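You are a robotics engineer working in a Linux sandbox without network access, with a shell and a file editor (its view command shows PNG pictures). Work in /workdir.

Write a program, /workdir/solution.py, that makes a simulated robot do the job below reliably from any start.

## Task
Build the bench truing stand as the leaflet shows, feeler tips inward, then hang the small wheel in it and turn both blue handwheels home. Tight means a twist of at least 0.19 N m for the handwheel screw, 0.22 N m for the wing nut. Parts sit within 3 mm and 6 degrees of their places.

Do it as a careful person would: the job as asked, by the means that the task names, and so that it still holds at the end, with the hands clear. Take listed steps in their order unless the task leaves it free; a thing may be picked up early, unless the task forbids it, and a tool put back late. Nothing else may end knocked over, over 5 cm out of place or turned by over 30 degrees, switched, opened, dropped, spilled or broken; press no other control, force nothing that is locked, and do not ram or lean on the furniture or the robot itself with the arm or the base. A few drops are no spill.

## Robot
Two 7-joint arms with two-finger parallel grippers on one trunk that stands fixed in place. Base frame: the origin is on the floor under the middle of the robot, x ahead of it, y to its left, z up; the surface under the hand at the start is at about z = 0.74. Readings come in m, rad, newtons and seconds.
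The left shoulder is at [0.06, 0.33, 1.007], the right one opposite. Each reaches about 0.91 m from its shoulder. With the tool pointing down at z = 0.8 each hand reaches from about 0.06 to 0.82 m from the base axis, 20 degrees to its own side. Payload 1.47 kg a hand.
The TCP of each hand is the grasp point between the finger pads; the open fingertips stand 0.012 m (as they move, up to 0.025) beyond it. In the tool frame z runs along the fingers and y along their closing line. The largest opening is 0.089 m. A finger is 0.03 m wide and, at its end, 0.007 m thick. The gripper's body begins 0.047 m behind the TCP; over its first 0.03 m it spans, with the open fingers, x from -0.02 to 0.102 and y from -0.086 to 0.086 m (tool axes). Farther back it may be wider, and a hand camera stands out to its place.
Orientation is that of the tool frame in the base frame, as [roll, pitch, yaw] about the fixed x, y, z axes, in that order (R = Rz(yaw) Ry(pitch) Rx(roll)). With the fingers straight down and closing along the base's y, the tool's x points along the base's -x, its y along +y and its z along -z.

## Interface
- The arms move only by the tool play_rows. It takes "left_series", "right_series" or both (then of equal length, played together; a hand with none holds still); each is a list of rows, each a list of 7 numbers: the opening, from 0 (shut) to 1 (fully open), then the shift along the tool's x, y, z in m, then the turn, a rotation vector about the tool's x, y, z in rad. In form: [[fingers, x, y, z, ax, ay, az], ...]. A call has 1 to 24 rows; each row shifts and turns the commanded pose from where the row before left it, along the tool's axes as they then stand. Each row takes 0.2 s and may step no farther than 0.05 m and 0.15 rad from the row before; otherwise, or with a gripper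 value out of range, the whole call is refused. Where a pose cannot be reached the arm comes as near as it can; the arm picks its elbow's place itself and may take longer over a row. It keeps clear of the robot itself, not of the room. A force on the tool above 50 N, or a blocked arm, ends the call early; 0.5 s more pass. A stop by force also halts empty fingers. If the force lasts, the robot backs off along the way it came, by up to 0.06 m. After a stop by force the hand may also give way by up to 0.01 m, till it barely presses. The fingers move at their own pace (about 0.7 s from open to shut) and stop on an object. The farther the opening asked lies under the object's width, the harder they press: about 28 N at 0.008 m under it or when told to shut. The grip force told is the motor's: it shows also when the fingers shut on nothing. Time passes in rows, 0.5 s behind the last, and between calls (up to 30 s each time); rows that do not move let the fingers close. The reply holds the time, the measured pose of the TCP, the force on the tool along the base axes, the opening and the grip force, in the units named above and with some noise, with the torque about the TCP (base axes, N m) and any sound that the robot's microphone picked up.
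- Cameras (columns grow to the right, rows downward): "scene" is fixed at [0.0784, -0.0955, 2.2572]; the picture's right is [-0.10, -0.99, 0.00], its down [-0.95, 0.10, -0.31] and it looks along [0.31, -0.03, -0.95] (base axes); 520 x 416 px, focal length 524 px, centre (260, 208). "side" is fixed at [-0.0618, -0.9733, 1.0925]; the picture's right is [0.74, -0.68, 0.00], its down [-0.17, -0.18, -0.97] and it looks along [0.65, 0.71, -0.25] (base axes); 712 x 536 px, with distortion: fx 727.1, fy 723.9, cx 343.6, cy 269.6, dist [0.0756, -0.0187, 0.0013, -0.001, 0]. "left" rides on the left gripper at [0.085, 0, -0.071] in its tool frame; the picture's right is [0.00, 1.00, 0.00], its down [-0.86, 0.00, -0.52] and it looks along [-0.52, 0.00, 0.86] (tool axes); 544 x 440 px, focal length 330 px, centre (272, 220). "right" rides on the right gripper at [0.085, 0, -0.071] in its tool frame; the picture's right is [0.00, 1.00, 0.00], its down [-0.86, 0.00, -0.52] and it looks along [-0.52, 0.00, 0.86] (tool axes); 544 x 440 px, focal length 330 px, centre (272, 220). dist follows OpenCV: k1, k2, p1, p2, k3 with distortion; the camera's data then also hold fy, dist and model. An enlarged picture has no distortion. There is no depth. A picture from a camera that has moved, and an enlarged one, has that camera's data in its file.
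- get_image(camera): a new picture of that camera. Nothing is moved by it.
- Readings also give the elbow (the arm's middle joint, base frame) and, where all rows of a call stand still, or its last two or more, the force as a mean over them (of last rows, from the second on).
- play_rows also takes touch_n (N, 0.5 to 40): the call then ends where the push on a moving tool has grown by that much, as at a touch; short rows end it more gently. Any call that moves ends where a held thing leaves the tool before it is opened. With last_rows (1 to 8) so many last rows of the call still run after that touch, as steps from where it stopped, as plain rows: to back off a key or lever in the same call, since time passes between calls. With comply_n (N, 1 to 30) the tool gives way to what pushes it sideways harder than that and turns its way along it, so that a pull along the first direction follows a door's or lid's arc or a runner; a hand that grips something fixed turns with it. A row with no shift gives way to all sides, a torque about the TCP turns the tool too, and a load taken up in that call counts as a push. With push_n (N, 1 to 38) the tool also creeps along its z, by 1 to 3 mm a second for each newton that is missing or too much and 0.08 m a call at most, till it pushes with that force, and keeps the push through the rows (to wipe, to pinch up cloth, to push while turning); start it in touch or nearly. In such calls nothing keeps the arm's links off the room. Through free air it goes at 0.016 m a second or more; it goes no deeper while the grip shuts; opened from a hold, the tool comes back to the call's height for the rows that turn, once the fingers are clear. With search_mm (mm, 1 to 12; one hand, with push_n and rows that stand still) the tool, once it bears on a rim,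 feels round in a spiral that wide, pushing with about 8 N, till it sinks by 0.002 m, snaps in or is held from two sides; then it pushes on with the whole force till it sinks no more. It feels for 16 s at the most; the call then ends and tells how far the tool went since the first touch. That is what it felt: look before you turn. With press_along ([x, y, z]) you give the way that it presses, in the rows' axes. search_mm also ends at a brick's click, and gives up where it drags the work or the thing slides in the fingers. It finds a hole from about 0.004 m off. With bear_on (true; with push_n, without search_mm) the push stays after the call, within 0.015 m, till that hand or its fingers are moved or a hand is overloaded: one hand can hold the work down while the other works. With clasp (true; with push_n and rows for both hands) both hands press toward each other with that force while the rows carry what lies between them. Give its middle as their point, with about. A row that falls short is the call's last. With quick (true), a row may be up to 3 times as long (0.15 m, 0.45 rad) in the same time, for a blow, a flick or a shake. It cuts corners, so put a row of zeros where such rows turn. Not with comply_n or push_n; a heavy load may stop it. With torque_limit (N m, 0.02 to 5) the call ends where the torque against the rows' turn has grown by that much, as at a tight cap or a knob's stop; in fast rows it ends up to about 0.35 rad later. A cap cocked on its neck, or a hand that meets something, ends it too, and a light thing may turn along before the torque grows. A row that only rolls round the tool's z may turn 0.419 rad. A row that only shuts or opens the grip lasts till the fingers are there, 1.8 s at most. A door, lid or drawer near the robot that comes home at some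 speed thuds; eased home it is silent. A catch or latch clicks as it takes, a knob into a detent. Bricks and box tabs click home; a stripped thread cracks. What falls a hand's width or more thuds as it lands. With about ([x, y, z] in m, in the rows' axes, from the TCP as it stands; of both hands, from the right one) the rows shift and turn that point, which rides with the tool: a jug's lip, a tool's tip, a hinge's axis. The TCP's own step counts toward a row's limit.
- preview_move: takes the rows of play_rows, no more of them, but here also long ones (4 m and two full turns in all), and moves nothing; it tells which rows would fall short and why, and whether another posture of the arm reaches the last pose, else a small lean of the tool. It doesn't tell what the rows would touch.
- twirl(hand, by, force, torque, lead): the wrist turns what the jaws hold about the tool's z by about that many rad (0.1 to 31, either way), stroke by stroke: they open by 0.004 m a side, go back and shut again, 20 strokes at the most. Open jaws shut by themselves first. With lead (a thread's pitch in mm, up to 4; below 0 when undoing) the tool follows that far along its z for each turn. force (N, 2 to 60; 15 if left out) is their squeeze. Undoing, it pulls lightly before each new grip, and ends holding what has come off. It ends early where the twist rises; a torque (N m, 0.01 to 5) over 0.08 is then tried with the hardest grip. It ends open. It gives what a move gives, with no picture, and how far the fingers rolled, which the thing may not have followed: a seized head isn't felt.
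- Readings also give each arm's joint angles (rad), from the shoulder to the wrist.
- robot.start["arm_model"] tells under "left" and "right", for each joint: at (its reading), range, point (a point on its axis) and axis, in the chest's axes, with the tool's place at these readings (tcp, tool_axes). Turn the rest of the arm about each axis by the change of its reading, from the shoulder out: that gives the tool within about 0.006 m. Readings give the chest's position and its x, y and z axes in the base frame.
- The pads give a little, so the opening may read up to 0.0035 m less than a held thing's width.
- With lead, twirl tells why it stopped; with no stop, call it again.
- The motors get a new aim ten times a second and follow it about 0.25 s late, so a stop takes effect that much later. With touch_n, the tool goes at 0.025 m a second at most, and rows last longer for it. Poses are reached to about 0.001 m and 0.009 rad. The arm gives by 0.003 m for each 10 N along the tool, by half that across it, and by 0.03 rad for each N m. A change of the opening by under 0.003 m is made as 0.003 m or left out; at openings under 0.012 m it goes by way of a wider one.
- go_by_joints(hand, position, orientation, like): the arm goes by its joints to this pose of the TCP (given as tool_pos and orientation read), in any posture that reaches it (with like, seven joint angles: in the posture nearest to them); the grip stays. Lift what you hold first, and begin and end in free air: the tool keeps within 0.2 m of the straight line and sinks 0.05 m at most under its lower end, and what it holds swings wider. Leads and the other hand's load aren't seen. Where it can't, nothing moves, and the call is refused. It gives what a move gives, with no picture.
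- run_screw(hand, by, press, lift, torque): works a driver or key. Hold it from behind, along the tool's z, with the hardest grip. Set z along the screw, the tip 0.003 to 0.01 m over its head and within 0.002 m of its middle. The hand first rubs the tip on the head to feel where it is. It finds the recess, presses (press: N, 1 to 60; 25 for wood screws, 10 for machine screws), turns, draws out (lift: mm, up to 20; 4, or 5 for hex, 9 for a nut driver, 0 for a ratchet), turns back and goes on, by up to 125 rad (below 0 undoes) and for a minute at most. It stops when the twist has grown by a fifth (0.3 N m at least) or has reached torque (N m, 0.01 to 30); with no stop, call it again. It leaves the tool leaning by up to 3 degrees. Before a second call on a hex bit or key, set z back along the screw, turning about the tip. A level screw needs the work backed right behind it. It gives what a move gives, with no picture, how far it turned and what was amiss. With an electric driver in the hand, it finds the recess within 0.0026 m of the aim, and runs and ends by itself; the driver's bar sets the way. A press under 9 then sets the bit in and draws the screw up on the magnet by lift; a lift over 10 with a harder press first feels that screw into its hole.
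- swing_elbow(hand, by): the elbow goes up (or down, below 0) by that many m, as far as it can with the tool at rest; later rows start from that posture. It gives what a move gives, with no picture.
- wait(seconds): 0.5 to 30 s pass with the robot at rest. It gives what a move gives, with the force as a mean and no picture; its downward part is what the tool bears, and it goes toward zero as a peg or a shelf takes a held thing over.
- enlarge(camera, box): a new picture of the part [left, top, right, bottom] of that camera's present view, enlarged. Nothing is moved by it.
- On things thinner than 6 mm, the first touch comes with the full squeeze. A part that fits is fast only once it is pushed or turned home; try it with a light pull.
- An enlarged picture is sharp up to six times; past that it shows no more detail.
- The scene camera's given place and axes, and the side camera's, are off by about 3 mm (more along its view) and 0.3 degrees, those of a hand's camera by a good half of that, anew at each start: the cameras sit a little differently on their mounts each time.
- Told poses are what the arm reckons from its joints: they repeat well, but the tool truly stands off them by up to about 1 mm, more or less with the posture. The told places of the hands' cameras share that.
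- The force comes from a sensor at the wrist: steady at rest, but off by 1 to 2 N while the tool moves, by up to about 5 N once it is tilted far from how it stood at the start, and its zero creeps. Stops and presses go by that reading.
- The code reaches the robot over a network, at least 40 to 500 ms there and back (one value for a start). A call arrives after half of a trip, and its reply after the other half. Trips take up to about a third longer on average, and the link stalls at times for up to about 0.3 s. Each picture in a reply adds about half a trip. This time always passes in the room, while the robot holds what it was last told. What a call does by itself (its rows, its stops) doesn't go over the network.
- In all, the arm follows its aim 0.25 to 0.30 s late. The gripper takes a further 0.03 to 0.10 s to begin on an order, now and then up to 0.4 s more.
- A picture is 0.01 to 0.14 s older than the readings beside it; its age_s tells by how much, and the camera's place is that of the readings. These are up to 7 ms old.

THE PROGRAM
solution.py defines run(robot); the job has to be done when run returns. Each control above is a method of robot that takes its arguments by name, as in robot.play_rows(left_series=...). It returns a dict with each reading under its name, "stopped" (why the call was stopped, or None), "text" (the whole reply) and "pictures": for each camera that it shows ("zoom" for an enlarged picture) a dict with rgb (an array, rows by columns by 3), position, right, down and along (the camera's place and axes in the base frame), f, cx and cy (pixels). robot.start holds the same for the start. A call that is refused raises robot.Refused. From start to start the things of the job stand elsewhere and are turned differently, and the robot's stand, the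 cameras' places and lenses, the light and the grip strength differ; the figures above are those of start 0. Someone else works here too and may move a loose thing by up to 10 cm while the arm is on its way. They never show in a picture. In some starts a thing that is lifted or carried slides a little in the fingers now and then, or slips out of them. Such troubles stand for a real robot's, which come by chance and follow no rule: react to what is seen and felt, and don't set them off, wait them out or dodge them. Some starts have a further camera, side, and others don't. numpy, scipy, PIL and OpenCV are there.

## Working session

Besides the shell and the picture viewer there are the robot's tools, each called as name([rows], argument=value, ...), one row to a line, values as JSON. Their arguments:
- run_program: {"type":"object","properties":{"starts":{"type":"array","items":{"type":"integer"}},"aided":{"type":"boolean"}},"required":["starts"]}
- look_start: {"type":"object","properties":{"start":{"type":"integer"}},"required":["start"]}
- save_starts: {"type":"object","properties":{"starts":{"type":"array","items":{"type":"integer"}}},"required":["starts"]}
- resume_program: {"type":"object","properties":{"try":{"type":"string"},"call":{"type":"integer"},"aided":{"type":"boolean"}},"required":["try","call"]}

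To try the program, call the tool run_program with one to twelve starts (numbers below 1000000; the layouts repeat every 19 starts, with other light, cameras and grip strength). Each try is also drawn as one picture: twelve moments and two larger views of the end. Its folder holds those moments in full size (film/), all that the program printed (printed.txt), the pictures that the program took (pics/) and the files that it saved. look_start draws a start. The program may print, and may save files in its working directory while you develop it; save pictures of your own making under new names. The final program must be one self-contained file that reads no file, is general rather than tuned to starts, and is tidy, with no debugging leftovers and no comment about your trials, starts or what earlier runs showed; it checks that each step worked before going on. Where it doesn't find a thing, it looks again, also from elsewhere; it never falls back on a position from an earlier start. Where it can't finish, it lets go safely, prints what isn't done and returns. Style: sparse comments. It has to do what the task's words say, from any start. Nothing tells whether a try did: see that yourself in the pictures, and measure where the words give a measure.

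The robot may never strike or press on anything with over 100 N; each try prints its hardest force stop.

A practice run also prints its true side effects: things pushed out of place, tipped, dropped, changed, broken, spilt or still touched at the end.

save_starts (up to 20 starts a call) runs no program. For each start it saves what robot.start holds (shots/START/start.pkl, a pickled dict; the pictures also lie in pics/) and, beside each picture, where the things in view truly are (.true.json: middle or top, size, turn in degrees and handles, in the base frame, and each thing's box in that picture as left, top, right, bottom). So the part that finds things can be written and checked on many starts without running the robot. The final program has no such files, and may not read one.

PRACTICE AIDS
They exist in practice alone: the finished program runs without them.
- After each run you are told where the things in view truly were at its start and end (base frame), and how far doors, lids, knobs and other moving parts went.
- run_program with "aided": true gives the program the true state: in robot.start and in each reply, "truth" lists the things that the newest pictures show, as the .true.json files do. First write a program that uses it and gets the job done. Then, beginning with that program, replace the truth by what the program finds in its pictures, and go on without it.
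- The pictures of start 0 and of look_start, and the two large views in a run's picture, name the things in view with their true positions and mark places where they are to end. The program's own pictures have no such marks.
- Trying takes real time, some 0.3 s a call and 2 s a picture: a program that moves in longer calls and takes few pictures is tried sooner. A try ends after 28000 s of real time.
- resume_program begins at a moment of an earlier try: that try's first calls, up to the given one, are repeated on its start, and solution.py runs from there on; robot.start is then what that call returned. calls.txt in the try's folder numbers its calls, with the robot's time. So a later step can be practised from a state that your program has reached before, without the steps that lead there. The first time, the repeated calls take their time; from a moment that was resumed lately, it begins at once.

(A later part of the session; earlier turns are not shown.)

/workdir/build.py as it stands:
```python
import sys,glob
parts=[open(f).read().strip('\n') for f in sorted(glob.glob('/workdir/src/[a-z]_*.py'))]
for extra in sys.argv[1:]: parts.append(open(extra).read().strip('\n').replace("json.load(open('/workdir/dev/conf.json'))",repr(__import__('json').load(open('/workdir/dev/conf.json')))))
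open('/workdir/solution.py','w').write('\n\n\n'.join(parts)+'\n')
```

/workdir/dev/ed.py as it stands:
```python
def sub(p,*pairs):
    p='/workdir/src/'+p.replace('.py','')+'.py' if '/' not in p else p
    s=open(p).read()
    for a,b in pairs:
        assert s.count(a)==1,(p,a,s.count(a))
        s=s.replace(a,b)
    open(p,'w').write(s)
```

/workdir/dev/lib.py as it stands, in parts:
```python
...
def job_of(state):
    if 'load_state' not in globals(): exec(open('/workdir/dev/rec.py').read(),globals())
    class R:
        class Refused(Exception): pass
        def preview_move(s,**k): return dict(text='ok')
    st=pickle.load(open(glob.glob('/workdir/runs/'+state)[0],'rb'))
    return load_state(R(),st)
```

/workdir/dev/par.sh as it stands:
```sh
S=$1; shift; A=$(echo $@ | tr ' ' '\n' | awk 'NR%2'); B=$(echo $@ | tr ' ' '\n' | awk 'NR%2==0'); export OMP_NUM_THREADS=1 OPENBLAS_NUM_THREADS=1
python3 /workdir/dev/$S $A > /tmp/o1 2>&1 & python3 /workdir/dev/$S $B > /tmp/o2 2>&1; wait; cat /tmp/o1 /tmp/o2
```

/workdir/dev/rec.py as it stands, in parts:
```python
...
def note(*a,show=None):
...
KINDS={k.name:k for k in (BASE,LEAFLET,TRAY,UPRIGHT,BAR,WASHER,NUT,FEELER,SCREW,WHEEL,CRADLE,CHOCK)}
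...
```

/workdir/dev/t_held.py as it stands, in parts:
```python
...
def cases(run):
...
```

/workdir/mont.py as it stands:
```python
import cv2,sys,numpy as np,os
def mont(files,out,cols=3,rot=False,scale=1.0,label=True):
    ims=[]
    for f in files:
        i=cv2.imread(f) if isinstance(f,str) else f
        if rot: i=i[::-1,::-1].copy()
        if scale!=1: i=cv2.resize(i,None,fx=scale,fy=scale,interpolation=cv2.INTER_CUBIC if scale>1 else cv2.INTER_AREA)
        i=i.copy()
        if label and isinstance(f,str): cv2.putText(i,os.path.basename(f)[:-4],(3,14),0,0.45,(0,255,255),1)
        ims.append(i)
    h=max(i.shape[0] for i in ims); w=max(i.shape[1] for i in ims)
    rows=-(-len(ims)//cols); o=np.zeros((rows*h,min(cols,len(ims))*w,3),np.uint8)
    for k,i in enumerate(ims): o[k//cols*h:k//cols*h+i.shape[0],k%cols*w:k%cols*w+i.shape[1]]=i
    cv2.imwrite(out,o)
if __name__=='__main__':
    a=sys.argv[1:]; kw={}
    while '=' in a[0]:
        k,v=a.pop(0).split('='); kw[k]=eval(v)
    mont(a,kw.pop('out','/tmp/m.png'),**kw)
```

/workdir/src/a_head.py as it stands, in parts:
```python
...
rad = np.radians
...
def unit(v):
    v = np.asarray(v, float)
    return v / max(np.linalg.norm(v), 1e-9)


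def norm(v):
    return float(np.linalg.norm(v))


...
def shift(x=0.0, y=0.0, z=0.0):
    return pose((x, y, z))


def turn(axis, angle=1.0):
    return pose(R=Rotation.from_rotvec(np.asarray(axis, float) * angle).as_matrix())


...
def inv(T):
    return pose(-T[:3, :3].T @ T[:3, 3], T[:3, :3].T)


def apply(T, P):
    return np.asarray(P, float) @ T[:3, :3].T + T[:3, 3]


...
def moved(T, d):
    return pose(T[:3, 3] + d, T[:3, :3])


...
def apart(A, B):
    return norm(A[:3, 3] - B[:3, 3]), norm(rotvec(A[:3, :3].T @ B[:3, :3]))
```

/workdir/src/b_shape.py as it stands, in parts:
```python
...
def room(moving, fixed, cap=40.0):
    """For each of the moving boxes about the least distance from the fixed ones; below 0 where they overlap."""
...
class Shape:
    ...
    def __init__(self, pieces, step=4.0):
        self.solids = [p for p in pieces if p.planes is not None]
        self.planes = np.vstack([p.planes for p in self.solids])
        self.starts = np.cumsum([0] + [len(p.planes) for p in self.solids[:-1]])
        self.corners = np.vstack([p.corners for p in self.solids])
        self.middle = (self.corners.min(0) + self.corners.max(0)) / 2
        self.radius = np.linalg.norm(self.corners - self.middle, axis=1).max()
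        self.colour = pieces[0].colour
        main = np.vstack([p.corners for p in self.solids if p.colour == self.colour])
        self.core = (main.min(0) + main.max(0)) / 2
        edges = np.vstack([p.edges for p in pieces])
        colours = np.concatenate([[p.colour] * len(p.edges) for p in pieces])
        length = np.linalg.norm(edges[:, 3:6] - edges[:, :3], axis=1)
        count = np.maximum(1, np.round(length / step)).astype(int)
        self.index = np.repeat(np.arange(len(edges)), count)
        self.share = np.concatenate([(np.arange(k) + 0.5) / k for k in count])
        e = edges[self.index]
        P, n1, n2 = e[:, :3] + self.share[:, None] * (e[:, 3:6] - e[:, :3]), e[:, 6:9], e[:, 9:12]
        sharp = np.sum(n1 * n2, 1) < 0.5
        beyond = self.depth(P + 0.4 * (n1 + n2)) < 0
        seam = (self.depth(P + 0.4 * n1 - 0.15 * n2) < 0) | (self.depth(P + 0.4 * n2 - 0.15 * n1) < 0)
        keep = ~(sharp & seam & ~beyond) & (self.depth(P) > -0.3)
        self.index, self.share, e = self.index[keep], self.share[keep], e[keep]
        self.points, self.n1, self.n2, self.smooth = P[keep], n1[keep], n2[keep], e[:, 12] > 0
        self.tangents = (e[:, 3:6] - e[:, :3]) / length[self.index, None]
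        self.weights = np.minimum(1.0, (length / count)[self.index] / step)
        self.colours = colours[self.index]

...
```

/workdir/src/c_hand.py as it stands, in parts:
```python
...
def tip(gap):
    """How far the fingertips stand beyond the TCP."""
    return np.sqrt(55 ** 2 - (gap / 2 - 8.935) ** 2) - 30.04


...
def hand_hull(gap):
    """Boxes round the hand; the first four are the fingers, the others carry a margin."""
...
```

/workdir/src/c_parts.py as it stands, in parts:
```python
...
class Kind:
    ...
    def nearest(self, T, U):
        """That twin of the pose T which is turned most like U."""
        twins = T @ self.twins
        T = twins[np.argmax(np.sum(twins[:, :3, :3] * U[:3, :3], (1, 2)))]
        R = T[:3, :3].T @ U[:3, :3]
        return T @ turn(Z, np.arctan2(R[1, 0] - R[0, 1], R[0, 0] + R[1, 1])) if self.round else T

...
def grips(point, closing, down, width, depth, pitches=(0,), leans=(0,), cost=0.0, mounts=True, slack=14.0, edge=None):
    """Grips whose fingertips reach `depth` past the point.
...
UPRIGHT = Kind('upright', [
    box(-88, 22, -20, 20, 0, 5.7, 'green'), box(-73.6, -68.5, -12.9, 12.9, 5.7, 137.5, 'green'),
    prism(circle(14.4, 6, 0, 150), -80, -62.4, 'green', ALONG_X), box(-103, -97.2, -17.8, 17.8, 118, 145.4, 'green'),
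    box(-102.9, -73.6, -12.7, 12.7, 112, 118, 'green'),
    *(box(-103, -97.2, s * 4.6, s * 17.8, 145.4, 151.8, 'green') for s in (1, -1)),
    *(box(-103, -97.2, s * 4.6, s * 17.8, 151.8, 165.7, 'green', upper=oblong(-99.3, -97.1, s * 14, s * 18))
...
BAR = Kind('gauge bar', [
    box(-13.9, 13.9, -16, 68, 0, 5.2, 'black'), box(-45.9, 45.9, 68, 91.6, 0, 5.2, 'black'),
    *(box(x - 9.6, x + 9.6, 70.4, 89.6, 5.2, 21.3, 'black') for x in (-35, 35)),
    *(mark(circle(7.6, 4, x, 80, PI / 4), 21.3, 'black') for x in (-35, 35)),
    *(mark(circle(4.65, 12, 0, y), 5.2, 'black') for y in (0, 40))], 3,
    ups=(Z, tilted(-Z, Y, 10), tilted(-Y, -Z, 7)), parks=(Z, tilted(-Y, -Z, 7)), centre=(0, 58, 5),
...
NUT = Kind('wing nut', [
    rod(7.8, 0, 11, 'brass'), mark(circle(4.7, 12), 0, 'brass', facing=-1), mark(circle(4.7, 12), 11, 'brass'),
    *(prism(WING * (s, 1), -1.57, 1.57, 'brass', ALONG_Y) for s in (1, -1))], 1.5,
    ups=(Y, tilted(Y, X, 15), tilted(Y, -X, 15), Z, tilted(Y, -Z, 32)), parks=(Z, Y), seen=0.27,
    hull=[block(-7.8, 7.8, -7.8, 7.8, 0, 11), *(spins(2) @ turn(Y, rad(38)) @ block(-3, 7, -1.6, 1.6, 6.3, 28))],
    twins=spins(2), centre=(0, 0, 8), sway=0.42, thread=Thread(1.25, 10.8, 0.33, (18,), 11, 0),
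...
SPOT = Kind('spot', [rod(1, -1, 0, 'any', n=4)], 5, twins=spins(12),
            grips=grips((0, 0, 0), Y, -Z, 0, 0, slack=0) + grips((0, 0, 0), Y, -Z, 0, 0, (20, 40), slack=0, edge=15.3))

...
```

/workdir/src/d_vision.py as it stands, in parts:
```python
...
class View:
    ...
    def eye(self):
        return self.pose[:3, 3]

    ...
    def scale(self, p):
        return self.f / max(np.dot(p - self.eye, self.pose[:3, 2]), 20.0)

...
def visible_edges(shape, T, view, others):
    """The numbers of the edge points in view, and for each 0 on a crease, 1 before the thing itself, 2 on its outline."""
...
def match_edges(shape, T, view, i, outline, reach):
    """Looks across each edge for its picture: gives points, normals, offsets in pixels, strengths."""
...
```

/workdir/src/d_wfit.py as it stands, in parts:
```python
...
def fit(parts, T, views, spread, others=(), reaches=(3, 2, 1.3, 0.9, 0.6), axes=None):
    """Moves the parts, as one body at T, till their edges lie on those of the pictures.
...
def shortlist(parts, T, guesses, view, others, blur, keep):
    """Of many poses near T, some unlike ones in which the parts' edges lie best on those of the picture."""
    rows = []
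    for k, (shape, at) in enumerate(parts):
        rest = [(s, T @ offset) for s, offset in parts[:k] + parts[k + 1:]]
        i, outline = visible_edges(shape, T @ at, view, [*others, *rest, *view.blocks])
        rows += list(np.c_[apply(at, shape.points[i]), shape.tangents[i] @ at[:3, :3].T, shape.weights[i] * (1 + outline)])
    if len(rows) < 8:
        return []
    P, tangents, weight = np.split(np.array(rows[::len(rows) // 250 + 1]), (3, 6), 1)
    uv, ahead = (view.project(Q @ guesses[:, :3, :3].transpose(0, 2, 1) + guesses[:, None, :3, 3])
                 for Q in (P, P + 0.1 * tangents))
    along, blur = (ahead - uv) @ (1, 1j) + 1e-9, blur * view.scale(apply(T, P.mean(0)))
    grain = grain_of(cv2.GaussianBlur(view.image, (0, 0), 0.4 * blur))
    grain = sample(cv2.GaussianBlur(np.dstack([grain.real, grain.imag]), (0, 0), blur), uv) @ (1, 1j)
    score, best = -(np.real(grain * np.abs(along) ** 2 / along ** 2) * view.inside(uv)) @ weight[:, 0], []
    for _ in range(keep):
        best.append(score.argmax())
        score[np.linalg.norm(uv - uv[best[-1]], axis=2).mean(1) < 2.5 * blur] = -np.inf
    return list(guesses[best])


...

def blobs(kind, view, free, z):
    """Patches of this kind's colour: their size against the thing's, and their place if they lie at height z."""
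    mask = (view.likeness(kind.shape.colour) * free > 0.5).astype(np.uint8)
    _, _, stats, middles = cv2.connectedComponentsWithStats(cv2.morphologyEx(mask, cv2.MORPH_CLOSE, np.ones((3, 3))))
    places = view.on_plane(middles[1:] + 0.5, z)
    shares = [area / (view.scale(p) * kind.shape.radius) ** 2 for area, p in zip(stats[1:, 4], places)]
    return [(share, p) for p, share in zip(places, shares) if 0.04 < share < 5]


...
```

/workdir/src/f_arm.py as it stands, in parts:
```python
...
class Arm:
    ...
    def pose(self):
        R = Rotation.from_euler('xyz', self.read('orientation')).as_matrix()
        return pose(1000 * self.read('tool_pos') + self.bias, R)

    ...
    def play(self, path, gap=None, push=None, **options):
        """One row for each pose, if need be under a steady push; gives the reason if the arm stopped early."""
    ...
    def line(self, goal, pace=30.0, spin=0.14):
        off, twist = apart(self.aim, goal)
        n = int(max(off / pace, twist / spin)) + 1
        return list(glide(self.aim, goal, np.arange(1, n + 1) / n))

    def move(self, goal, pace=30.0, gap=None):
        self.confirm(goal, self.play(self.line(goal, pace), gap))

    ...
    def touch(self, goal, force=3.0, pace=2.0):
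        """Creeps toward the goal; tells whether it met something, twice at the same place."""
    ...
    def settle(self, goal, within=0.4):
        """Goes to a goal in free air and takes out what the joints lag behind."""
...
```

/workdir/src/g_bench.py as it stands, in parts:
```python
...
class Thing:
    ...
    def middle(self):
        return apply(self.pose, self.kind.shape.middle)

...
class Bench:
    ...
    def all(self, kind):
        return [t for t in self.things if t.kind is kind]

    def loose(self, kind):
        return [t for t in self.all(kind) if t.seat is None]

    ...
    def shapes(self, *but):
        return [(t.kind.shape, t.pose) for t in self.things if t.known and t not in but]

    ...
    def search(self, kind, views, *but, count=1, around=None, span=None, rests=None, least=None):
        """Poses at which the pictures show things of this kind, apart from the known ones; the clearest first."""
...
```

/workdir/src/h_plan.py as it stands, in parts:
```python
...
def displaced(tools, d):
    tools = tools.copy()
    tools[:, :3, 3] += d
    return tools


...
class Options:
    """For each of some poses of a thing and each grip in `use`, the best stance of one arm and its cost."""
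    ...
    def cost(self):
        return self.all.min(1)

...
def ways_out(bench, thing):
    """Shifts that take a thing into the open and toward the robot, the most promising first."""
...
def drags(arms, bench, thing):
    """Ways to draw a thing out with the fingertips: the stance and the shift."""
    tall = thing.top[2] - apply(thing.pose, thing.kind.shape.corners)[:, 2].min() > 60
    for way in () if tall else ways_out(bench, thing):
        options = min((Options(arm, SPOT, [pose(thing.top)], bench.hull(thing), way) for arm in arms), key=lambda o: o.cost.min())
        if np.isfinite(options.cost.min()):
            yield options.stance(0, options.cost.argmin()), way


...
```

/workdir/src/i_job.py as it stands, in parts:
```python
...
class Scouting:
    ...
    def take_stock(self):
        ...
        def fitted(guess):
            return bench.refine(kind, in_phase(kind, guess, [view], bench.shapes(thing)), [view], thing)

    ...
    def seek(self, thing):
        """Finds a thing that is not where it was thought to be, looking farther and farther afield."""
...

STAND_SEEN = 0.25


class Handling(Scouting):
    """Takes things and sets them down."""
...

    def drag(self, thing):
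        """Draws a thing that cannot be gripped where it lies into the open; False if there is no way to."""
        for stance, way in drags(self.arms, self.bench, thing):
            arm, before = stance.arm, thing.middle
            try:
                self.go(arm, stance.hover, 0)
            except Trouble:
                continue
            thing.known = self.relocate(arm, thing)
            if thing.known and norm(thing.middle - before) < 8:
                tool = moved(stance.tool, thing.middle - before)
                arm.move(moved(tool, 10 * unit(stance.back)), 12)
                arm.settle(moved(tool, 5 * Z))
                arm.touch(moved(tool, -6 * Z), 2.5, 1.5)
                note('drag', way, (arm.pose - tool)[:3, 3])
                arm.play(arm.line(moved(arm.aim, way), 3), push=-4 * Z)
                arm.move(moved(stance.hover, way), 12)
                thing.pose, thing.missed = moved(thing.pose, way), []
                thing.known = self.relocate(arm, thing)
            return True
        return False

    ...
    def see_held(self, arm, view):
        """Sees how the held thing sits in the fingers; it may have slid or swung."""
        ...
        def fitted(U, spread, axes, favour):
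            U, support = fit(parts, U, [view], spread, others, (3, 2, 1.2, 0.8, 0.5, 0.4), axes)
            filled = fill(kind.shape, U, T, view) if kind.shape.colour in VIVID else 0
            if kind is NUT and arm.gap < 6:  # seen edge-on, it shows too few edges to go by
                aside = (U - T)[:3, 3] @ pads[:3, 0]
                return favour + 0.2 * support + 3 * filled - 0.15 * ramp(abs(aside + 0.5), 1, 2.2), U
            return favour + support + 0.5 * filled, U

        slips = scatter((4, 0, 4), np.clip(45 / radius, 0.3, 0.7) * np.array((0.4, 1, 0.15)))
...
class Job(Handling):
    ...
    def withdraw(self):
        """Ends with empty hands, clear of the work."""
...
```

```bash
cd /workdir && python3 - <<'E'
import glob,re,numpy as np,collections
S=collections.defaultdict(list); N=collections.Counter()
for f in sorted(glob.glob('/workdir/runs/03[7-9]_*/log.txt')):
    for l in open(f):
        m=re.search(r'\] plan (.*?) (left|right) (\d+)',l)
        if m: k=m[1]; g=m[3]
        if '] held' in l:
            a=l.split(); v=[np.array(x.split(),float) for x in re.findall(r'\[([-\d. e]+)\]',l.split('s]',1)[1])]; N[k]+=1
            if np.linalg.norm(v[0])>2.5 or np.linalg.norm(v[1])>(2.5 if k in('upright','gauge bar','wheel') else 6): S[k].append('%s@%s g%s %s/%s (%.0f %.0f %.0f)r(%.0f %.0f %.0f)'%(f.split('/')[3][9:],a[0][1:],g,a[3],a[4],*v[0],*v[1]))
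for k,v in S.items(): print(k,len(v),'of',N[k],':','; '.join(v))
E
```

```text
washer 4 of 268 : 47@142 g2 0.28/0.43 (-0 0 -3)r(1 -3 0); 47@195 g1 0.14/0.62 (-3 0 -3)r(-1 0 -0); 81@194 g1 0.46/0.63 (-5 0 3)r(-1 -9 0); 89@225 g1 0.73/0.62 (-3 -0 -0)r(0 0 -0)
wheel 1 of 54 : 47@602 g3 0.20/0.71 (-7 1 22)r(0 0 -0)
gauge bar 3 of 72 : 49@86 g25 0.07/0.32 (7 -0 12)r(3 22 1); 68@82 g0 0.99/0.92 (0 0 0)r(-0 -2 0); 80@88 g1 0.65/0.80 (-1 -0 0)r(1 2 0)
upright 8 of 147 : 56@59 g4 0.21/0.48 (-3 -1 6)r(-1 0 -1); 73@26 g3 0.35/0.54 (-3 1 10)r(0 0 0); 75@31 g1 0.48/0.58 (-1 -0 5)r(0 -0 0); 81@77 g4 0.24/0.47 (-3 0 6)r(-1 3 -0); 89@33 g3 0.30/0.39 (-4 -1 17)r(0 1 0); 89@63 g41 0.63/0.78 (-0 0 0)r(-0 -4 -0); 93@32 g1 0.60/0.62 (-0 -0 5)r(0 -0 -0); 93@60 g4 0.38/0.54 (-2 0 5)r(-1 1 0)
wing nut 26 of 348 : 56@359 g0 0.26/0.31 (-3 0 -0)r(-0 -0 0); 56@472 g0 0.21/0.31 (-0 0 -3)r(0 -0 0); 56@474 g0 0.14/0.38 (1 -0 8)r(-0 6 -0); 56@490 g0 0.16/0.33 (-0 0 13)r(0 6 1); 56@492 g0 0.13/0.36 (2 0 12)r(1 3 0); 56@494 g0 0.11/0.31 (2 0 13)r(1 2 -1); 56@496 g0 0.07/0.52 (4 0 14)r(-2 0 -16); 56@498 g0 0.03/0.21 (3 -0 16)r(-6 -61 3); 56@569 g0 0.11/0.38 (1 -0 8)r(-1 5 -1); 56@571 g0 0.07/0.39 (1 -0 17)r(1 -5 -1); 56@573 g0 0.20/0.32 (1 -0 13)r(0 -1 -0); 56@575 g0 0.13/0.26 (0 -0 14)r(0 -1 0); 56@577 g0 0.02/0.14 (-1 0 20)r(5 -47 -4); 56@649 g0 0.19/0.36 (1 -0 8)r(0 6 -0); 56@661 g0 0.06/0.30 (-0 0 -2)r(-0 58 0); 57@209 g0 0.24/0.37 (0 -0 2)r(0 -61 1); 57@412 g0 0.21/0.39 (-1 -1 -2)r(-1 21 0); 57@440 g0 0.42/0.52 (-2 -0 5)r(-1 -18 -0); 60@223 g3 1.06/1.01 (-3 0 -0)r(-0 -0 0); 60@447 g0 0.30/0.30 (0 -0 4)r(0 -1 -0); 61@606 g43 0.71/0.79 (-0 -1 -3)r(1 0 -2); 62@390 g40 0.56/0.81 (1 1 7)r(0 -1 -1); 68@333 g0 0.68/1.26 (-0 0 6)r(-0 -1 0); 68@405 g3 0.32/0.56 (-2 0 3)r(1 19 1); 80@255 g41 0.41/0.43 (-4 -0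 1)r(1 3 -1); 83@231 g0 1.49/1.54 (-0 0 3)r(-0 -0 -0)
handwheel 1 of 54 : 61@947 g8 0.71/0.94 (1 -1 -2)r(-0 0 -0)
feeler 1 of 108 : 80@637 g4 0.71/0.88 (-1 -0 5)r(0 1 -0)
```

```bash
cd /workdir/dev && cat > t_swing.py <<'E'
from t_held import *
import lib,os
KIND=KINDS[os.environ.get('KIND','upright')]
rng=np.random.default_rng(5); out=[]; lib.note=lambda *a,**kw:out.append(a); tot=bad=0
for a in sys.argv[1:]:
    last=-9; res=[]
    for n,job,arm,view,m in cases(a):
        k=arm.held.kind
        if k is not KIND:
            if res: break
            continue
        if n<last+5: continue
        last=n; G0=arm.grip.copy(); job.see_held(arm,view); true=arm.held.pose; pads=view.tool@shift(z=tip(arm.gap)-6)
        if a[-2:]=='89' and n<40: true=fit([(k.shape,np.eye(4))],pads@turn(Y,rad(4))@inv(pads)@view.tool@G0,[view],(1,.5,1,.01,.01,.01),job.bench.shapes(arm.held),(1.2,.8,.5,.4),pads)[0]; print('89:',apart(true,arm.held.pose))
        r=''
        for _ in range(3):
            d=rng.uniform(0,14)*(rng.random()<.6); sw=rad(rng.uniform(-7,7))*(rng.random()<.8)*float(os.environ.get('SW',1))
            arm.grip=inv(view.tool)@moved(pads@turn(Y,sw)@inv(pads)@true,d*Z); job.see_held(arm,view)
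            P=k.shape.corners; e=np.linalg.norm(apply(arm.held.pose,P)-apply(true,P),axis=1).max(); tot+=1
            if e>3.5: bad+=1; r+=' [d%.0f sw%.0f e%.0f %.2f]'%(d,np.degrees(sw),e,max(out[-1][1:3]))
        res.append('%d%s'%(n,r))
    if any('[' in r for r in res): print(a[-2:],*res,flush=True)
print('bad',bad,'of',tot)
E
time bash par.sh t_swing.py 039_start{77,79,80,81,82,83,85,86,89,91,93,90}
```

```text
[0 0s] held 0.65 0.57 [-0.42 -0.68  0.05] [0.27 0.6  0.01]
[0 0s] held 0.65 0.57 [-0.1  -0.02  0.09] [ 0.01 -0.16 -0.05]
[0 0s] held 0.65 0.57 [0.49 0.03 0.11] [-0.08  1.14  0.02]
[0 0s] held 0.40 0.50 [-0.53 -0.06  0.72] [ 0.08 -2.01 -0.02]
[0 0s] held 0.61 0.53 [-0.72  0.1   0.06] [0.05 0.79 0.07]
[0 0s] held 0.61 0.53 [-0.11  0.02  0.07] [-0.02  0.06  0.05]
[0 0s] held 0.45 0.53 [-1.72 -0.02  5.31] [-0.01 -2.4   0.05]
[0 0s] held 0.26 0.46 [-2.96  0.    7.65] [-0.04 -5.24  0.05]
[0 0s] held 0.64 0.59 [-0.15 -0.05  0.08] [ 0.44  0.   -0.03]
[0 0s] held 0.65 0.59 [-0.06 -0.    0.08] [ 0.03  0.02 -0.03]
[0 0s] held 0.44 0.54 [-5.09 -0.31 13.32] [ 0.2  -2.84  0.06]
[0 0s] held 0.29 0.52 [-1.79 -0.12  7.49] [ 0.08  4.19 -0.04]
[0 0s] held 0.65 0.56 [-1.26  0.05  0.09] [ 0.14 -0.27 -0.  ]
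[0 0s] held 0.26 0.47 [-2.46  0.04 11.6 ] [-0.    4.87 -0.12]
[0 0s] held 0.33 0.53 [-1.58 -0.24  9.29] [-0.04  1.85 -0.07]
Traceback (most recent call last):
  File "/workdir/dev/t_swing.py", line 20, in <module>
    if e>3.5: bad+=1; r+=' [d%.0f sw%.0f e%.0f %.2f]'%(d,np.degrees(sw),e,max(out[-1][1:3]))
                                                                              ~~~^^^^
IndexError: list index out of range
[0 0s] held 0.60 0.52 [ 0.57 -0.7   0.01] [ 0.41  0.35 -0.05]
[0 0s] held 0.59 0.51 [-0.81 -0.16  0.04] [-0.06  0.16  0.05]
[0 0s] held 0.36 0.52 [ 0.   -0.04  1.1 ] [0.05 1.33 0.05]
[0 0s] held 0.35 0.44 [-1.54 -0.27  0.64] [-0.02 -1.48  0.13]
[0 0s] held 0.59 0.52 [-0.62  0.21 -0.07] [-0.32  0.33  0.09]
[0 0s] held 0.59 0.53 [ 0.04 -0.01 -0.07] [-0.04  0.02  0.03]
[0 0s] held 0.46 0.51 [-1.2  -0.03  4.58] [-0.01 -2.46  0.04]
[0 0s] held 0.26 0.45 [-2.5   0.02  6.99] [-0.03 -5.29  0.06]
[0 0s] held 0.66 0.58 [-1.47 -0.    0.08] [0.12 0.25 0.14]
[0 0s] held 0.66 0.57 [-0.11 -0.01  0.1 ] [ 0.02  0.04 -0.02]
[0 0s] held 0.40 0.51 [-4.31 -0.03 12.32] [ 0.08 -2.83  0.01]
[0 0s] held 0.28 0.51 [-1.75 -0.04  7.45] [0.06 4.21 0.01]
[0 0s] held 0.36 0.49 [-1.43  0.29  3.64] [-0.65  2.62  0.25]
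[0 0s] held 0.23 0.42 [-2.35 -0.   11.5 ] [ 0.02  5.01 -0.13]
[0 0s] held 0.32 0.45 [-1.81  0.15 10.54] [ 0.1   1.86 -0.04]
Traceback (most recent call last):
  File "/workdir/dev/t_swing.py", line 20, in <module>
    if e>3.5: bad+=1; r+=' [d%.0f sw%.0f e%.0f %.2f]'%(d,np.degrees(sw),e,max(out[-1][1:3]))
                                                                              ~~~^^^^
IndexError: list index out of range
real	0m15.730s
user	0m28.944s
sys	0m1.781s
```

```bash
cd /workdir/dev && sed -i 's/lib.note=lambda \*a,\*\*kw:out.append(a)/job_of("039_start77\/state_0_*"); lib.note=lambda *a,**kw:out.append(a)/' t_swing.py && time bash par.sh t_swing.py 039_start{77,79,80,81,82,83,85,86,89,91,93,90}
```

```text
80 29 58 [d0 sw-4 e10 0.53]
82 31 [d8 sw3 e10 0.50] 53
85 32 73 [d0 sw-3 e11 0.53]
89: (7.608078581354613, 0.04525234830457991)
89 33 [d12 sw-1 e5 0.53] [d0 sw-5 e8 0.41] [d4 sw1 e4 0.45] 63 85 [d12 sw4 e14 0.37] [d10 sw-6 e15 0.31] 111 [d3 sw-6 e19 0.30]
bad 9 of 42
81 47 77 [d0 sw-4 e12 0.45]
83 33 [d8 sw3 e9 0.45] 56 [d10 sw-4 e11 0.34]
bad 3 of 36
real	0m54.924s
user	1m33.976s
sys	0m4.943s
```

```bash
cd /workdir/dev && python3 - <<'E'
from ed import sub
sub('b_shape',
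("        self.tangents = (e[:, 3:6]","        self.rim = np.sum(self.n1 * self.n2, 1) > 0.9999\n        self.tangents = (e[:, 3:6]"))
sub('d_wfit',
('''def blobs(kind, view, free, z):''','''def holes_shown(shape, T, view):
    """The share of the rims of its holes that the picture bears out."""
    i = visible_edges(shape, T, view, view.blocks)[0]
    i = i[shape.rim[i]]
    if len(i) < 4:
        return 0.0
    P, _, miss, strength, _ = match_edges(shape, T, view, i, 0 * i, 0.8)
    return np.sum(2.5 * strength * (np.abs(miss) < 0.6 * view.scale(P[0]))) / (len(i) + 4)


def blobs(kind, view, free, z):'''))
sub('i_job',
('''            return favour + support + 0.5 * filled, U
''','''            return favour + support + 0.5 * filled + HW * holes_shown(kind.shape, U, view) * (kind in (UPRIGHT, BAR)), U
'''),("STAND_SEEN = 0.25\n","STAND_SEEN = 0.25\nHW = float(__import__('os').environ.get('HW', 0.5))\nRW = float(__import__('os').environ.get('RW', 0))\n"))
sub('d_wfit',("shape.weights[i] * (1 + outline)])","shape.weights[i] * (1 + outline + RW * shape.rim[i])])"))
E
HW=0.5 RW=0 bash par.sh t_swing.py 039_start{77,79,80,81,82,83,85,86,89,91,93,90};  HW=0.5 RW=8 bash par.sh t_swing.py 039_start{77,79,80,81,82,83,85,86,89,91,93,90}
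```

```text
82 31 [d8 sw3 e5 0.84] 53
89: (18.550180852144816, 0.05410210921499933)
89 33 [d12 sw-1 e5 0.60] [d0 sw-5 e8 0.43] [d4 sw1 e4 0.84] 63 85 [d12 sw4 e14 0.39] [d10 sw-6 e15 0.34] 111 [d3 sw-6 e19 0.37]
bad 7 of 42
83 33 [d8 sw3 e5 0.60] 56 [d10 sw-4 e11 0.42]
bad 2 of 36
82 31 [d8 sw3 e5 0.84] 53
89: (1.9715282373669893, 0.00782799642142632)
89 33 [d12 sw-1 e5 0.60] [d4 sw1 e4 0.84] 63 [d12 sw-1 e6 1.12] [d12 sw-1 e5 1.12] 85 [d10 sw-6 e15 0.34] 111
bad 6 of 42
83 33 [d8 sw3 e4 0.78] 56 [d10 sw-4 e5 0.62]
90 29 [d12 sw4 e5 0.95] 52
bad 3 of 36
```

```bash
cd /workdir/dev && python3 - <<'E'
from ed import sub
sub('i_job',
('''        thing.pose = kind.nearest(max(fits, key=lambda c: c[0])[1], view.tool @ arm.grip)
''','''        U = max(fits, key=lambda c: c[0])[1]
        fits += [fitted(moved(U, d * unit(U[:3, 3] - view.eye)), (3, 0.5, 3, 0.03, 0.05, 0.03), pads, 0) for d in (-4, 0, 4)]
        thing.pose = kind.nearest(max(fits, key=lambda c: c[0])[1], view.tool @ arm.grip)
'''))
E
HW=0.5 RW=8 bash par.sh t_swing.py 039_start{77,79,80,81,82,83,85,86,89,91,93,90}; HW=0.5 RW=8 bash par.sh t_swing.py 038_start{58,59,60,61,62,63,65,68,69,73,75,76};  HW=0 RW=0 bash par.sh t_swing.py 038_start{58,59,60,61,62,63,65,68,69,73,75,76}
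```

```text
82 31 [d8 sw3 e5 0.84] 53
89: (2.48011449336444, 0.007834153776543768)
89 33 [d12 sw-1 e5 0.60] [d4 sw1 e4 0.84] 63 85 [d10 sw-6 e15 0.34] 111
bad 4 of 42
83 33 [d8 sw3 e4 0.79] 56 [d10 sw-4 e4 0.78]
90 29 [d12 sw4 e5 0.95] 52
bad 3 of 36
bad 0 of 36
bad 0 of 36
60 27 57 [d0 sw-4 e11 0.46]
62 43 74 [d10 sw-4 e10 0.46]
75 31 [d12 sw4 e5 0.48] 58
bad 3 of 36
61 29 [d12 sw3 e6 0.45] [d7 sw-4 e6 0.44] 60 [d0 sw-4 e12 0.59] [d11 sw0 e7 0.55]
76 30 [d10 sw-6 e20 0.26] 54
bad 5 of 36
```

```bash
cd /workdir/dev && sed -i 's/d=rng.uniform(0,14)\*/d=rng.uniform(0,14)*min(1,k.shape.radius\/50)*/; s/if e>3.5:/if e>(3.5 if k.shape.radius>30 else 2):/; s/^        if a\[-2:\]==.89. and n<40/        if k is UPRIGHT and a[-2:]=="89" and n<40/' t_swing.py && sed -i 's/e=np.linalg.norm(apply(arm.held.pose,P)/e=np.linalg.norm(apply(k.nearest(arm.held.pose,true),P)/' t_swing.py && for v in "0 0" "0.5 8"; do set -- $v; echo == $v; KIND='gauge bar' SW=1.5 HW=$1 RW=$2 bash par.sh t_swing.py 038_start{58,59,60,61,62,63,65,68,69,73,75,76} 039_start{77,79,80,81,82,83,85,86}; KIND=washer SW=4 HW=$1 RW=$2 bash par.sh t_swing.py 038_start{58,59,60,61,62,63,65,68}; done
```

```text
== 0 0
Traceback (most recent call last):
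  File "/workdir/dev/t_swing.py", line 7, in <module>
    for n,job,arm,view,m in cases(a):
                            ~~~~~^^^
  File "/workdir/dev/t_held.py", line 17, in cases
    th=job.bench.loose(k)[0]; [setattr(t,'known',False) for t in job.bench.loose(k)]; arm.held=th; arm.grip=inv(G.pose)
       ~~~~~~~~~~~~~~~~~~^^^
IndexError: list index out of range
81 109 [d0 sw-4 e4 0.69] [d13 sw10 e5 0.63]
bad 2 of 30
58 132 [d0 sw9 e3 0.45] 155 [d1 sw10 e4 0.55] 183 [d3 sw12 e5 0.48] [d2 sw-17 e6 0.47]
60 107 [d3 sw-20 e15 0.59] [d3 sw0 e4 0.70] 139 [d2 sw14 e19 0.63] 165 [d0 sw8 e23 0.66] [d3 sw-6 e2 0.71]
Traceback (most recent call last):
  File "/workdir/dev/t_swing.py", line 7, in <module>
    for n,job,arm,view,m in cases(a):
                            ~~~~~^^^
  File "/workdir/dev/t_held.py", line 17, in cases
    th=job.bench.loose(k)[0]; [setattr(t,'known',False) for t in job.bench.loose(k)]; arm.held=th; arm.grip=inv(G.pose)
       ~~~~~~~~~~~~~~~~~~^^^
IndexError: list index out of range
59 114 [d0 sw-5 e3 0.80] 141 [d1 sw10 e3 0.69] [d2 sw21 e2 0.64] 164 [d3 sw12 e4 0.68] [d2 sw-17 e4 0.62]
61 118 [d3 sw-20 e6 0.70] [d0 sw-15 e4 0.70] [d3 sw0 e3 0.78] 141 [d2 sw14 e3 0.60] 166 [d0 sw8 e2 0.75] [d3 sw-6 e3 0.74]
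63 111 [d0 sw17 e7 0.69] [d0 sw-6 e3 0.75] 140 [d0 sw-10 e5 0.72] [d3 sw27 e5 0.67] 168 [d3 sw-5 e2 0.66] [d0 sw-20 e18 0.63]
68 105 [d3 sw-3 e4 0.70] [d3 sw-3 e4 0.70] 131 [d2 sw-26 e8 0.53] 152 [d1 sw-25 e2 0.61] [d0 sw-8 e22 0.62]
bad 22 of 36
== 0.5 8
Traceback (most recent call last):
  File "/workdir/dev/t_swing.py", line 7, in <module>
    for n,job,arm,view,m in cases(a):
                            ~~~~~^^^
  File "/workdir/dev/t_held.py", line 17, in cases
    th=job.bench.loose(k)[0]; [setattr(t,'known',False) for t in job.bench.loose(k)]; arm.held=th; arm.grip=inv(G.pose)
       ~~~~~~~~~~~~~~~~~~^^^
IndexError: list index out of range
81 109 [d0 sw-4 e4 1.02] [d13 sw10 e5 0.96]
bad 2 of 30
58 132 [d0 sw9 e7 0.45] 155 [d1 sw10 e4 0.55] 183 [d2 sw-17 e6 0.47]
60 107 [d3 sw-20 e8 0.61] [d3 sw0 e4 0.70] 139 [d2 sw14 e19 0.63] 165 [d0 sw8 e2 0.66] [d3 sw-6 e2 0.71]
Traceback (most recent call last):
  File "/workdir/dev/t_swing.py", line 7, in <module>
    for n,job,arm,view,m in cases(a):
                            ~~~~~^^^
  File "/workdir/dev/t_held.py", line 17, in cases
    th=job.bench.loose(k)[0]; [setattr(t,'known',False) for t in job.bench.loose(k)]; arm.held=th; arm.grip=inv(G.pose)
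       ~~~~~~~~~~~~~~~~~~^^^
IndexError: list index out of range
59 114 [d0 sw-5 e3 0.80] 141 [d1 sw10 e3 0.69] [d2 sw21 e7 0.63] 164 [d3 sw12 e4 0.68]
61 118 [d3 sw-20 e6 0.70] [d0 sw-15 e4 0.70] [d3 sw0 e3 0.78] 141 [d2 sw14 e3 0.60] 166 [d2 sw-16 e2 0.68] [d0 sw8 e2 0.75] [d3 sw-6 e3 0.74]
63 111 [d0 sw-6 e3 0.75] 140 [d0 sw-10 e5 0.72] [d3 sw27 e6 0.66] 168 [d3 sw-5 e2 0.66]
68 105 [d3 sw-3 e4 0.70] [d3 sw-3 e4 0.70] 131 [d2 sw-26 e8 0.53] 152 [d0 sw-8 e4 0.61]
bad 19 of 36
```

```bash
cd /workdir/dev && python3 - <<'E'
from ed import sub
sub('i_job',
('''            return favour + support + 0.5 * filled + HW * holes_shown(kind.shape, U, view) * (kind in (UPRIGHT, BAR)), U
''','''            holes = holes_shown(kind.shape, U, view) if kind in (UPRIGHT, BAR) else 0
            return favour + support + 0.5 * (filled + holes), U
'''),("HW = float(__import__('os').environ.get('HW', 0.5))\nRW = float(__import__('os').environ.get('RW', 0))\n",""),
('''    def drag(self, thing):
        """Draws a thing that cannot be gripped where it lies into the open; False if there is no way to."""
        for stance, way in drags(self.arms, self.bench, thing):
''','''    def drag(self, thing):
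        """Draws a thing that cannot be gripped where it lies into the open; False if there is no way to."""
        for stance, way, behind in drags(self.arms, self.bench, thing):
'''),
('''                arm.move(moved(tool, 10 * unit(stance.back)), 12)
                arm.settle(moved(tool, 5 * Z))
                arm.touch(moved(tool, -6 * Z), 2.5, 1.5)
                note('drag', way, (arm.pose - tool)[:3, 3])
                arm.play(arm.line(moved(arm.aim, way), 3), push=-4 * Z)
                arm.move(moved(stance.hover, way), 12)
''','''                arm.move(moved(tool, (22 if behind else 10) * unit(stance.back)), 12)
                arm.settle(arm.aim if behind else moved(tool, 5 * Z))
                met = arm.touch(tool if behind else moved(tool, -6 * Z), 2.5, 1.5)
                note('drag', behind, met, way, (arm.pose - tool)[:3, 3])
                if behind and not met:
                    arm.touch(moved(tool, way + 4 * unit(way)), 6, 4)
                else:
                    arm.play(arm.line(moved(arm.aim, way), 3), push=-4 * Z)
                arm.move(moved(arm.aim, stance.back), 12)
'''))
sub('d_wfit',("RW * shape.rim[i]","8 * shape.rim[i]"))
sub('h_plan',
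('''    """Ways to draw a thing out with the fingertips: the stance and the shift."""
    tall = thing.top[2] - apply(thing.pose, thing.kind.shape.corners)[:, 2].min() > 60
    for way in () if tall else ways_out(bench, thing):
        options = min((Options(arm, SPOT, [pose(thing.top)], bench.hull(thing), way) for arm in arms), key=lambda o: o.cost.min())
        if np.isfinite(options.cost.min()):
            yield options.stance(0, options.cost.argmin()), way
''','''    """Ways to draw a thing out with the shut fingers: stance, shift, and whether they get behind it or only on top."""
    corners, hull = apply(thing.pose, thing.kind.shape.corners), thing.pose @ thing.kind.hull
    foot, top = np.r_[thing.top[:2], corners[:, 2].min() + 2.5], thing.top
    ways = ways_out(bench, thing) if top[2] - foot[2] < 58 else []
    for way, behind in [(way, True) for way in ways[:8] if top[2] > foot[2] + 2] + [(way, False) for way in ways]:
        rear = np.max((foot - corners) @ unit(way))
        spots = [pose(foot - (rear + d) * unit(way)) for d in (2, 8, 14, 20)] if behind else [pose(top)]
        both = [Options(arm, SPOT, spots, bench.hull(thing), way) for arm in arms]
        for options in both if behind else ():
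            i = np.nonzero(np.isfinite(options.all))
            free = [room(displaced(options.tools[i], s * options.back[i])[:, None] @ hand_hull(0), hull).min(1) for s in (0, 0.2, 0.4)]
            square = np.abs(options.tools[i][:, :3, :2].transpose(0, 2, 1) @ unit(way) * (0.9, 1)).max(1)
            options.all[i] += np.where(np.min(free, 0) > 1.5, 0.6 * free[0] - 6 * square, np.inf)
        options = min(both, key=lambda o: o.cost.min())
        if np.isfinite(options.cost.min()):
            yield options.stance(*np.unravel_index(options.cost.argmin(), options.cost.shape)), way, behind
'''))
sub('c_parts',("grips((0, 0, 0), Y, -Z, 0, 0, (20, 40), slack=0, edge=15.3))","grips((0, 0, 0), Y, -Z, 0, 0, (20, 40, 60), slack=0, edge=15.3))"))
E
cat > t_tmp.py <<'E'
from t_dbg import *
for st in ['039_start83/state_trouble_428*','039_start86/state_6_*','039_start86/state_trouble_400*']+[f[14:] for f in sorted(glob.glob('/workdir/runs/038_start61/state_trouble*'))]:
    job=job_of(st); B=job.bench
    for t in B.things: t.known=True
    for th in B.loose(NUT):
        t0=time.time(); print(st,th.middle.round(),end=': ')
        for s,way,behind in itertools.islice(drags(job.arms,B,th),2):
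            print(s.arm.side,SPOT.grips.index(s.grip),behind,way.round(),(apply(s.tool,tip(0)*Z)-th.middle).round(),s.tool[:3,2].round(1),s.tool[:3,1].round(1),end=' | ')
        print('%.1fs'%(time.time()-t0))
E
python3 t_tmp.py
```

```text
039_start83/state_trouble_428* [ 640. -238.  752.]: right 6 True [-22.  12.   0.] [ 34. -14.   8.] [ 0.   0.9 -0.5] [ 1. -0.  0.] | right 6 False [ -0. -55.   0.] [-3.  7. 21.] [ 0.   0.9 -0.5] [ 1. -0.  0.] | 0.4s
039_start86/state_6_* [ 534. -320.  748.]: left 4 True [48. 27.  0.] [-23. -28.   4.] [-0.  -0.6 -0.8] [-1.  0.  0.] | right 0 False [ 0. 55.  0.] [ 1. -2.  8.] [ 0.  0. -1.] [-1.  0.  0.] | 0.5s
039_start86/state_6_* [ 817. -288.  748.]: right 4 True [-55.   0.   0.] [32. 11.  4.] [ 0.3  0.6 -0.8] [ 0.9 -0.5  0. ] | right 4 True [-25.   0.   0.] [32. 11.  4.] [ 0.3  0.6 -0.8] [ 0.9 -0.5  0. ] | 0.1s
039_start86/state_6_* [ 784. -363.  748.]: right 2 True [ 13. -22.   0.] [-10.  17.  -0.] [ 0.2 -0.3 -0.9] [-0.9 -0.5  0. ] | right 2 True [ 28. -48.   0.] [-10.  17.  -0.] [ 0.2 -0.3 -0.9] [-0.9 -0.5  0. ] | 0.2s
039_start86/state_trouble_400* [ 790. -426.  748.]: right 2 True [ -0. -55.   0.] [12. 13. -0.] [ 0.3 -0.2 -0.9] [-0.5 -0.9  0. ] | right 2 True [ 22. -13.   0.] [-24.  25.  -0.] [ 0.3  0.2 -0.9] [ 0.5 -0.9  0. ] | 0.2s
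039_start86/state_trouble_400* [ 784. -363.  748.]: right 2 True [ 0. 55.  0.] [ 15. -27.  -0.] [ 0.3 -0.  -0.9] [-0. -1.  0.] | right 2 True [13. 22.  0.] [  1. -32.  -0.] [ 0.3 -0.2 -0.9] [-0.5 -0.9  0. ] | 0.2s
038_start61/state_trouble_331.pkl [359. 280. 864.]: left 3 True [-28. -48.   0.] [-0. 32. -1.] [-0.3  0.2 -0.9] [-0.5 -0.9  0. ] | left 3 True [25.  0.  0.] [-35.   3.  -1.] [-0.3  0.  -0.9] [ 0. -1.  0.] | 0.4s
038_start61/state_trouble_331.pkl [ 647. -378.  748.]: right 0 True [-48. -27.   0.] [32. 15. -5.] [ 0.  0. -1.] [-0.9 -0.5  0. ] | right 2 True [ -0. -55.   0.] [ 8. 28. -0.] [ 0.2  0.3 -0.9] [ 0.9 -0.5  0. ] | 0.2s
038_start61/state_trouble_377.pkl [391. 323. 748.]: right 2 True [48. 27.  0.] [-27.  -1.  -0.] [ 0.   0.3 -0.9] [ 1. -0.  0.] | left 3 True [25.  0.  0.] [-34.  -8.  -0.] [-0.3 -0.2 -0.9] [ 0.5 -0.9  0. ] | 0.5s
038_start61/state_trouble_377.pkl [ 647. -378.  748.]: right 0 True [-48. -27.   0.] [32. 15. -5.] [ 0.  0. -1.] [-0.9 -0.5  0. ] | right 2 True [ -0. -25.   0.] [ 8. 28. -0.] [ 0.2  0.3 -0.9] [ 0.9 -0.5  0. ] | 0.2s
038_start61/state_trouble_383.pkl [391. 323. 748.]: right 2 True [48. 27.  0.] [-27.  -1.  -0.] [ 0.   0.3 -0.9] [ 1. -0.  0.] | left 3 True [25.  0.  0.] [-34.  -8.  -0.] [-0.3 -0.2 -0.9] [ 0.5 -0.9  0. ] | 0.5s
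038_start61/state_trouble_383.pkl [ 647. -378.  748.]: right 0 True [-48. -27.   0.] [32. 15. -5.] [ 0.  0. -1.] [-0.9 -0.5  0. ] | right 3 True [-28. -48.   0.] [ 8. 36. -0.] [-0.2  0.3 -0.9] [-0.9 -0.5  0. ] | 0.2s
038_start61/state_trouble_513.pkl [310. 316. 748.]: left 3 True [-55.   0.   0.] [26. -2. -0.] [-0.3  0.  -0.9] [ 0. -1.  0.] | left 3 True [-25.   0.   0.] [26. -2. -0.] [-0.3  0.  -0.9] [ 0. -1.  0.] | 0.4s
038_start61/state_trouble_513.pkl [ 647. -378.  748.]: right 0 True [-13. -22.   0.] [19. 29. -5.] [ 0.  0. -1.] [-0.5 -0.9  0. ] | right 0 True [-48. -27.   0.] [32. 15. -5.] [ 0.  0. -1.] [-0.9 -0.5  0. ] | 0.2s
038_start61/state_trouble_750.pkl [330. 196. 851.]: right 0 True [28. 48.  0.] [-11. -19.  -9.] [ 0.  0. -1.] [-0.5 -0.9  0. ] | left 3 True [22. 12.  0.] [-26.   2.  -3.] [-0.2  0.3 -0.9] [-0.9 -0.5  0. ] | 0.4s
```

```bash
cd /workdir/dev && python3 - <<'E'
from ed import sub
sub('h_plan',
('''        if min(room(displaced(hull, s * way + 2 * Z), fixed).min() for s in (0.15, 0.4, 0.7, 1)) > wedged:
''','''        inward = np.all(np.abs((top + way)[:2] - (480, 0)) <= np.maximum(np.abs(top[:2] - (480, 0)) + 1, (180, 480)))
        if inward and min(room(displaced(hull, s * way + 2 * Z), fixed).min() for s in (0.15, 0.4, 0.7, 1)) > wedged:
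'''))
E
cat > x11.py <<'E'
job.take_stock()
for nut in job.bench.loose(NUT):
    for _ in range(2):
        before=nut.middle
        try:
            ok=job.drag(nut)
            if not nut.known: job.seek(nut)
            note('RESULT',ok,before.round(),(nut.middle-before).round())
        except Trouble as e: note('TROUBLE',e)
job.withdraw()
E
cd .. && echo '{"script":"x11.py"}' > dev/conf.json && python3 build.py dev/rec.py
```

```text
(no output)
```

run_program(starts=[86,46])

```text
start 86: the program ran to its end; ended at 157 s after 87 calls; force stops 0; side effects: none; picture: runs/040_start86/film.png
truly, at the start (base frame, m): stand base middle [0.567, -0.022, 0.762], turned -87.0 degrees; stand upright middle [0.687, -0.286, 0.823], turned 7.0 degrees; stand upright middle [0.58, 0.277, 0.823], turned 5.0 degrees; stud washer middle [0.715, -0.367, 0.759], turned -90.0 degrees; stud washer middle [0.66, -0.367, 0.759], turned -90.0 degrees; stud washer middle [0.605, -0.367, 0.759], turned -90.0 degrees; gauge bar middle [0.433, -0.442, 0.751], turned 112.0 degrees; rim feeler middle [0.541, -0.423, 0.785], turned 0.0 degrees; rim feeler middle [0.541, -0.367, 0.785], turned 0.0 degrees; small spoked wheel middle [0.61, 0.416, 0.858], turned -168.0 degrees; wing nut middle [0.815, -0.289, 0.748], turned -74.0 degrees; wing nut middle [0.534, -0.321, 0.748], turned -152.0 degrees; wing nut middle [0.783, -0.365, 0.748], turned -164.0 degrees; handwheel screw middle [0.426, -0.31, 0.773], turned -171.0 degrees; handwheel screw middle [0.427, 0.243, 0.773], turned 18.0 degrees; screw cradle middle [0.426, -0.316, 0.758], turned -88.0 degrees
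truly, at the end (base frame, m): stand base middle [0.567, -0.022, 0.762], turned -87.0 degrees; stand upright middle [0.687, -0.286, 0.823], turned 7.0 degrees; stand upright middle [0.58, 0.277, 0.823], turned 5.0 degrees; stud washer middle [0.715, -0.367, 0.759], turned -90.0 degrees; stud washer middle [0.66, -0.367, 0.759], turned -90.0 degrees; stud washer middle [0.605, -0.367, 0.759], turned -90.0 degrees; gauge bar middle [0.433, -0.442, 0.751], turned 112.0 degrees; rim feeler middle [0.541, -0.423, 0.785], turned 0.0 degrees; rim feeler middle [0.541, -0.367, 0.785], turned 0.0 degrees; small spoked wheel middle [0.61, 0.416, 0.858], turned -168.0 degrees; wing nut middle [0.778, -0.309, 0.747], turned -82.0 degrees; wing nut middle [0.546, -0.289, 0.748], turned -151.0 degrees; wing nut middle [0.787, -0.421, 0.748], turned 179.0 degrees; handwheel screw middle [0.426, -0.31, 0.773], turned -171.0 degrees; handwheel screw middle [0.427, 0.243, 0.773], turned 18.0 degrees; screw cradle middle [0.426, -0.316, 0.758], turned -88.0 degrees

start 46: the program ran to its end; ended at 204 s after 85 calls; force stops 0; side effects: none; picture: runs/040_start46/film.png
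truly, at the start (base frame, m): stand base middle [0.409, 0.041, 0.762], turned -90.0 degrees; stand upright middle [0.55, -0.232, 0.823], turned 11.0 degrees; stand upright middle [0.521, 0.317, 0.823], turned -6.0 degrees; stud washer middle [0.619, -0.319, 0.759], turned -63.0 degrees; stud washer middle [0.57, -0.344, 0.759], turned -63.0 degrees; stud washer middle [0.521, -0.369, 0.759], turned -63.0 degrees; gauge bar middle [0.316, -0.371, 0.751], turned 1.0 degrees; rim feeler middle [0.49, -0.449, 0.785], turned 27.0 degrees; rim feeler middle [0.465, -0.399, 0.785], turned 27.0 degrees; small spoked wheel middle [0.478, 0.469, 0.858], turned 147.0 degrees; wing nut middle [0.457, -0.345, 0.748], turned 80.0 degrees; wing nut middle [0.687, -0.362, 0.748], turned -78.0 degrees; wing nut middle [0.353, -0.468, 0.748], turned 6.0 degrees; handwheel screw middle [0.276, -0.221, 0.773], turned 168.0 degrees; handwheel screw middle [0.288, 0.32, 0.773], turned 28.0 degrees; leaflet middle [0.643, 0.049, 0.873], turned -91.0 degrees
truly, at the end (base frame, m): stand base middle [0.409, 0.041, 0.762], turned -90.0 degrees; stand upright middle [0.55, -0.232, 0.823], turned 11.0 degrees; stand upright middle [0.521, 0.317, 0.823], turned -6.0 degrees; stud washer middle [0.619, -0.319, 0.759], turned -63.0 degrees; stud washer middle [0.57, -0.344, 0.759], turned -63.0 degrees; stud washer middle [0.521, -0.369, 0.759], turned -63.0 degrees; gauge bar middle [0.316, -0.371, 0.751], turned 1.0 degrees; rim feeler middle [0.49, -0.449, 0.785], turned 27.0 degrees; rim feeler middle [0.465, -0.399, 0.785], turned 27.0 degrees; small spoked wheel middle [0.478, 0.469, 0.858], turned 147.0 degrees; wing nut middle [0.424, -0.35, 0.748], turned 167.0 degrees; wing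 nut middle [0.671, -0.332, 0.748], turned -70.0 degrees; wing nut middle [0.392, -0.459, 0.748], turned 48.0 degrees; handwheel screw middle [0.276, -0.221, 0.773], turned 168.0 degrees; handwheel screw middle [0.288, 0.32, 0.773], turned 28.0 degrees; wheel chock middle [0.478, 0.469, 0.761], turned -123.0 degrees
```

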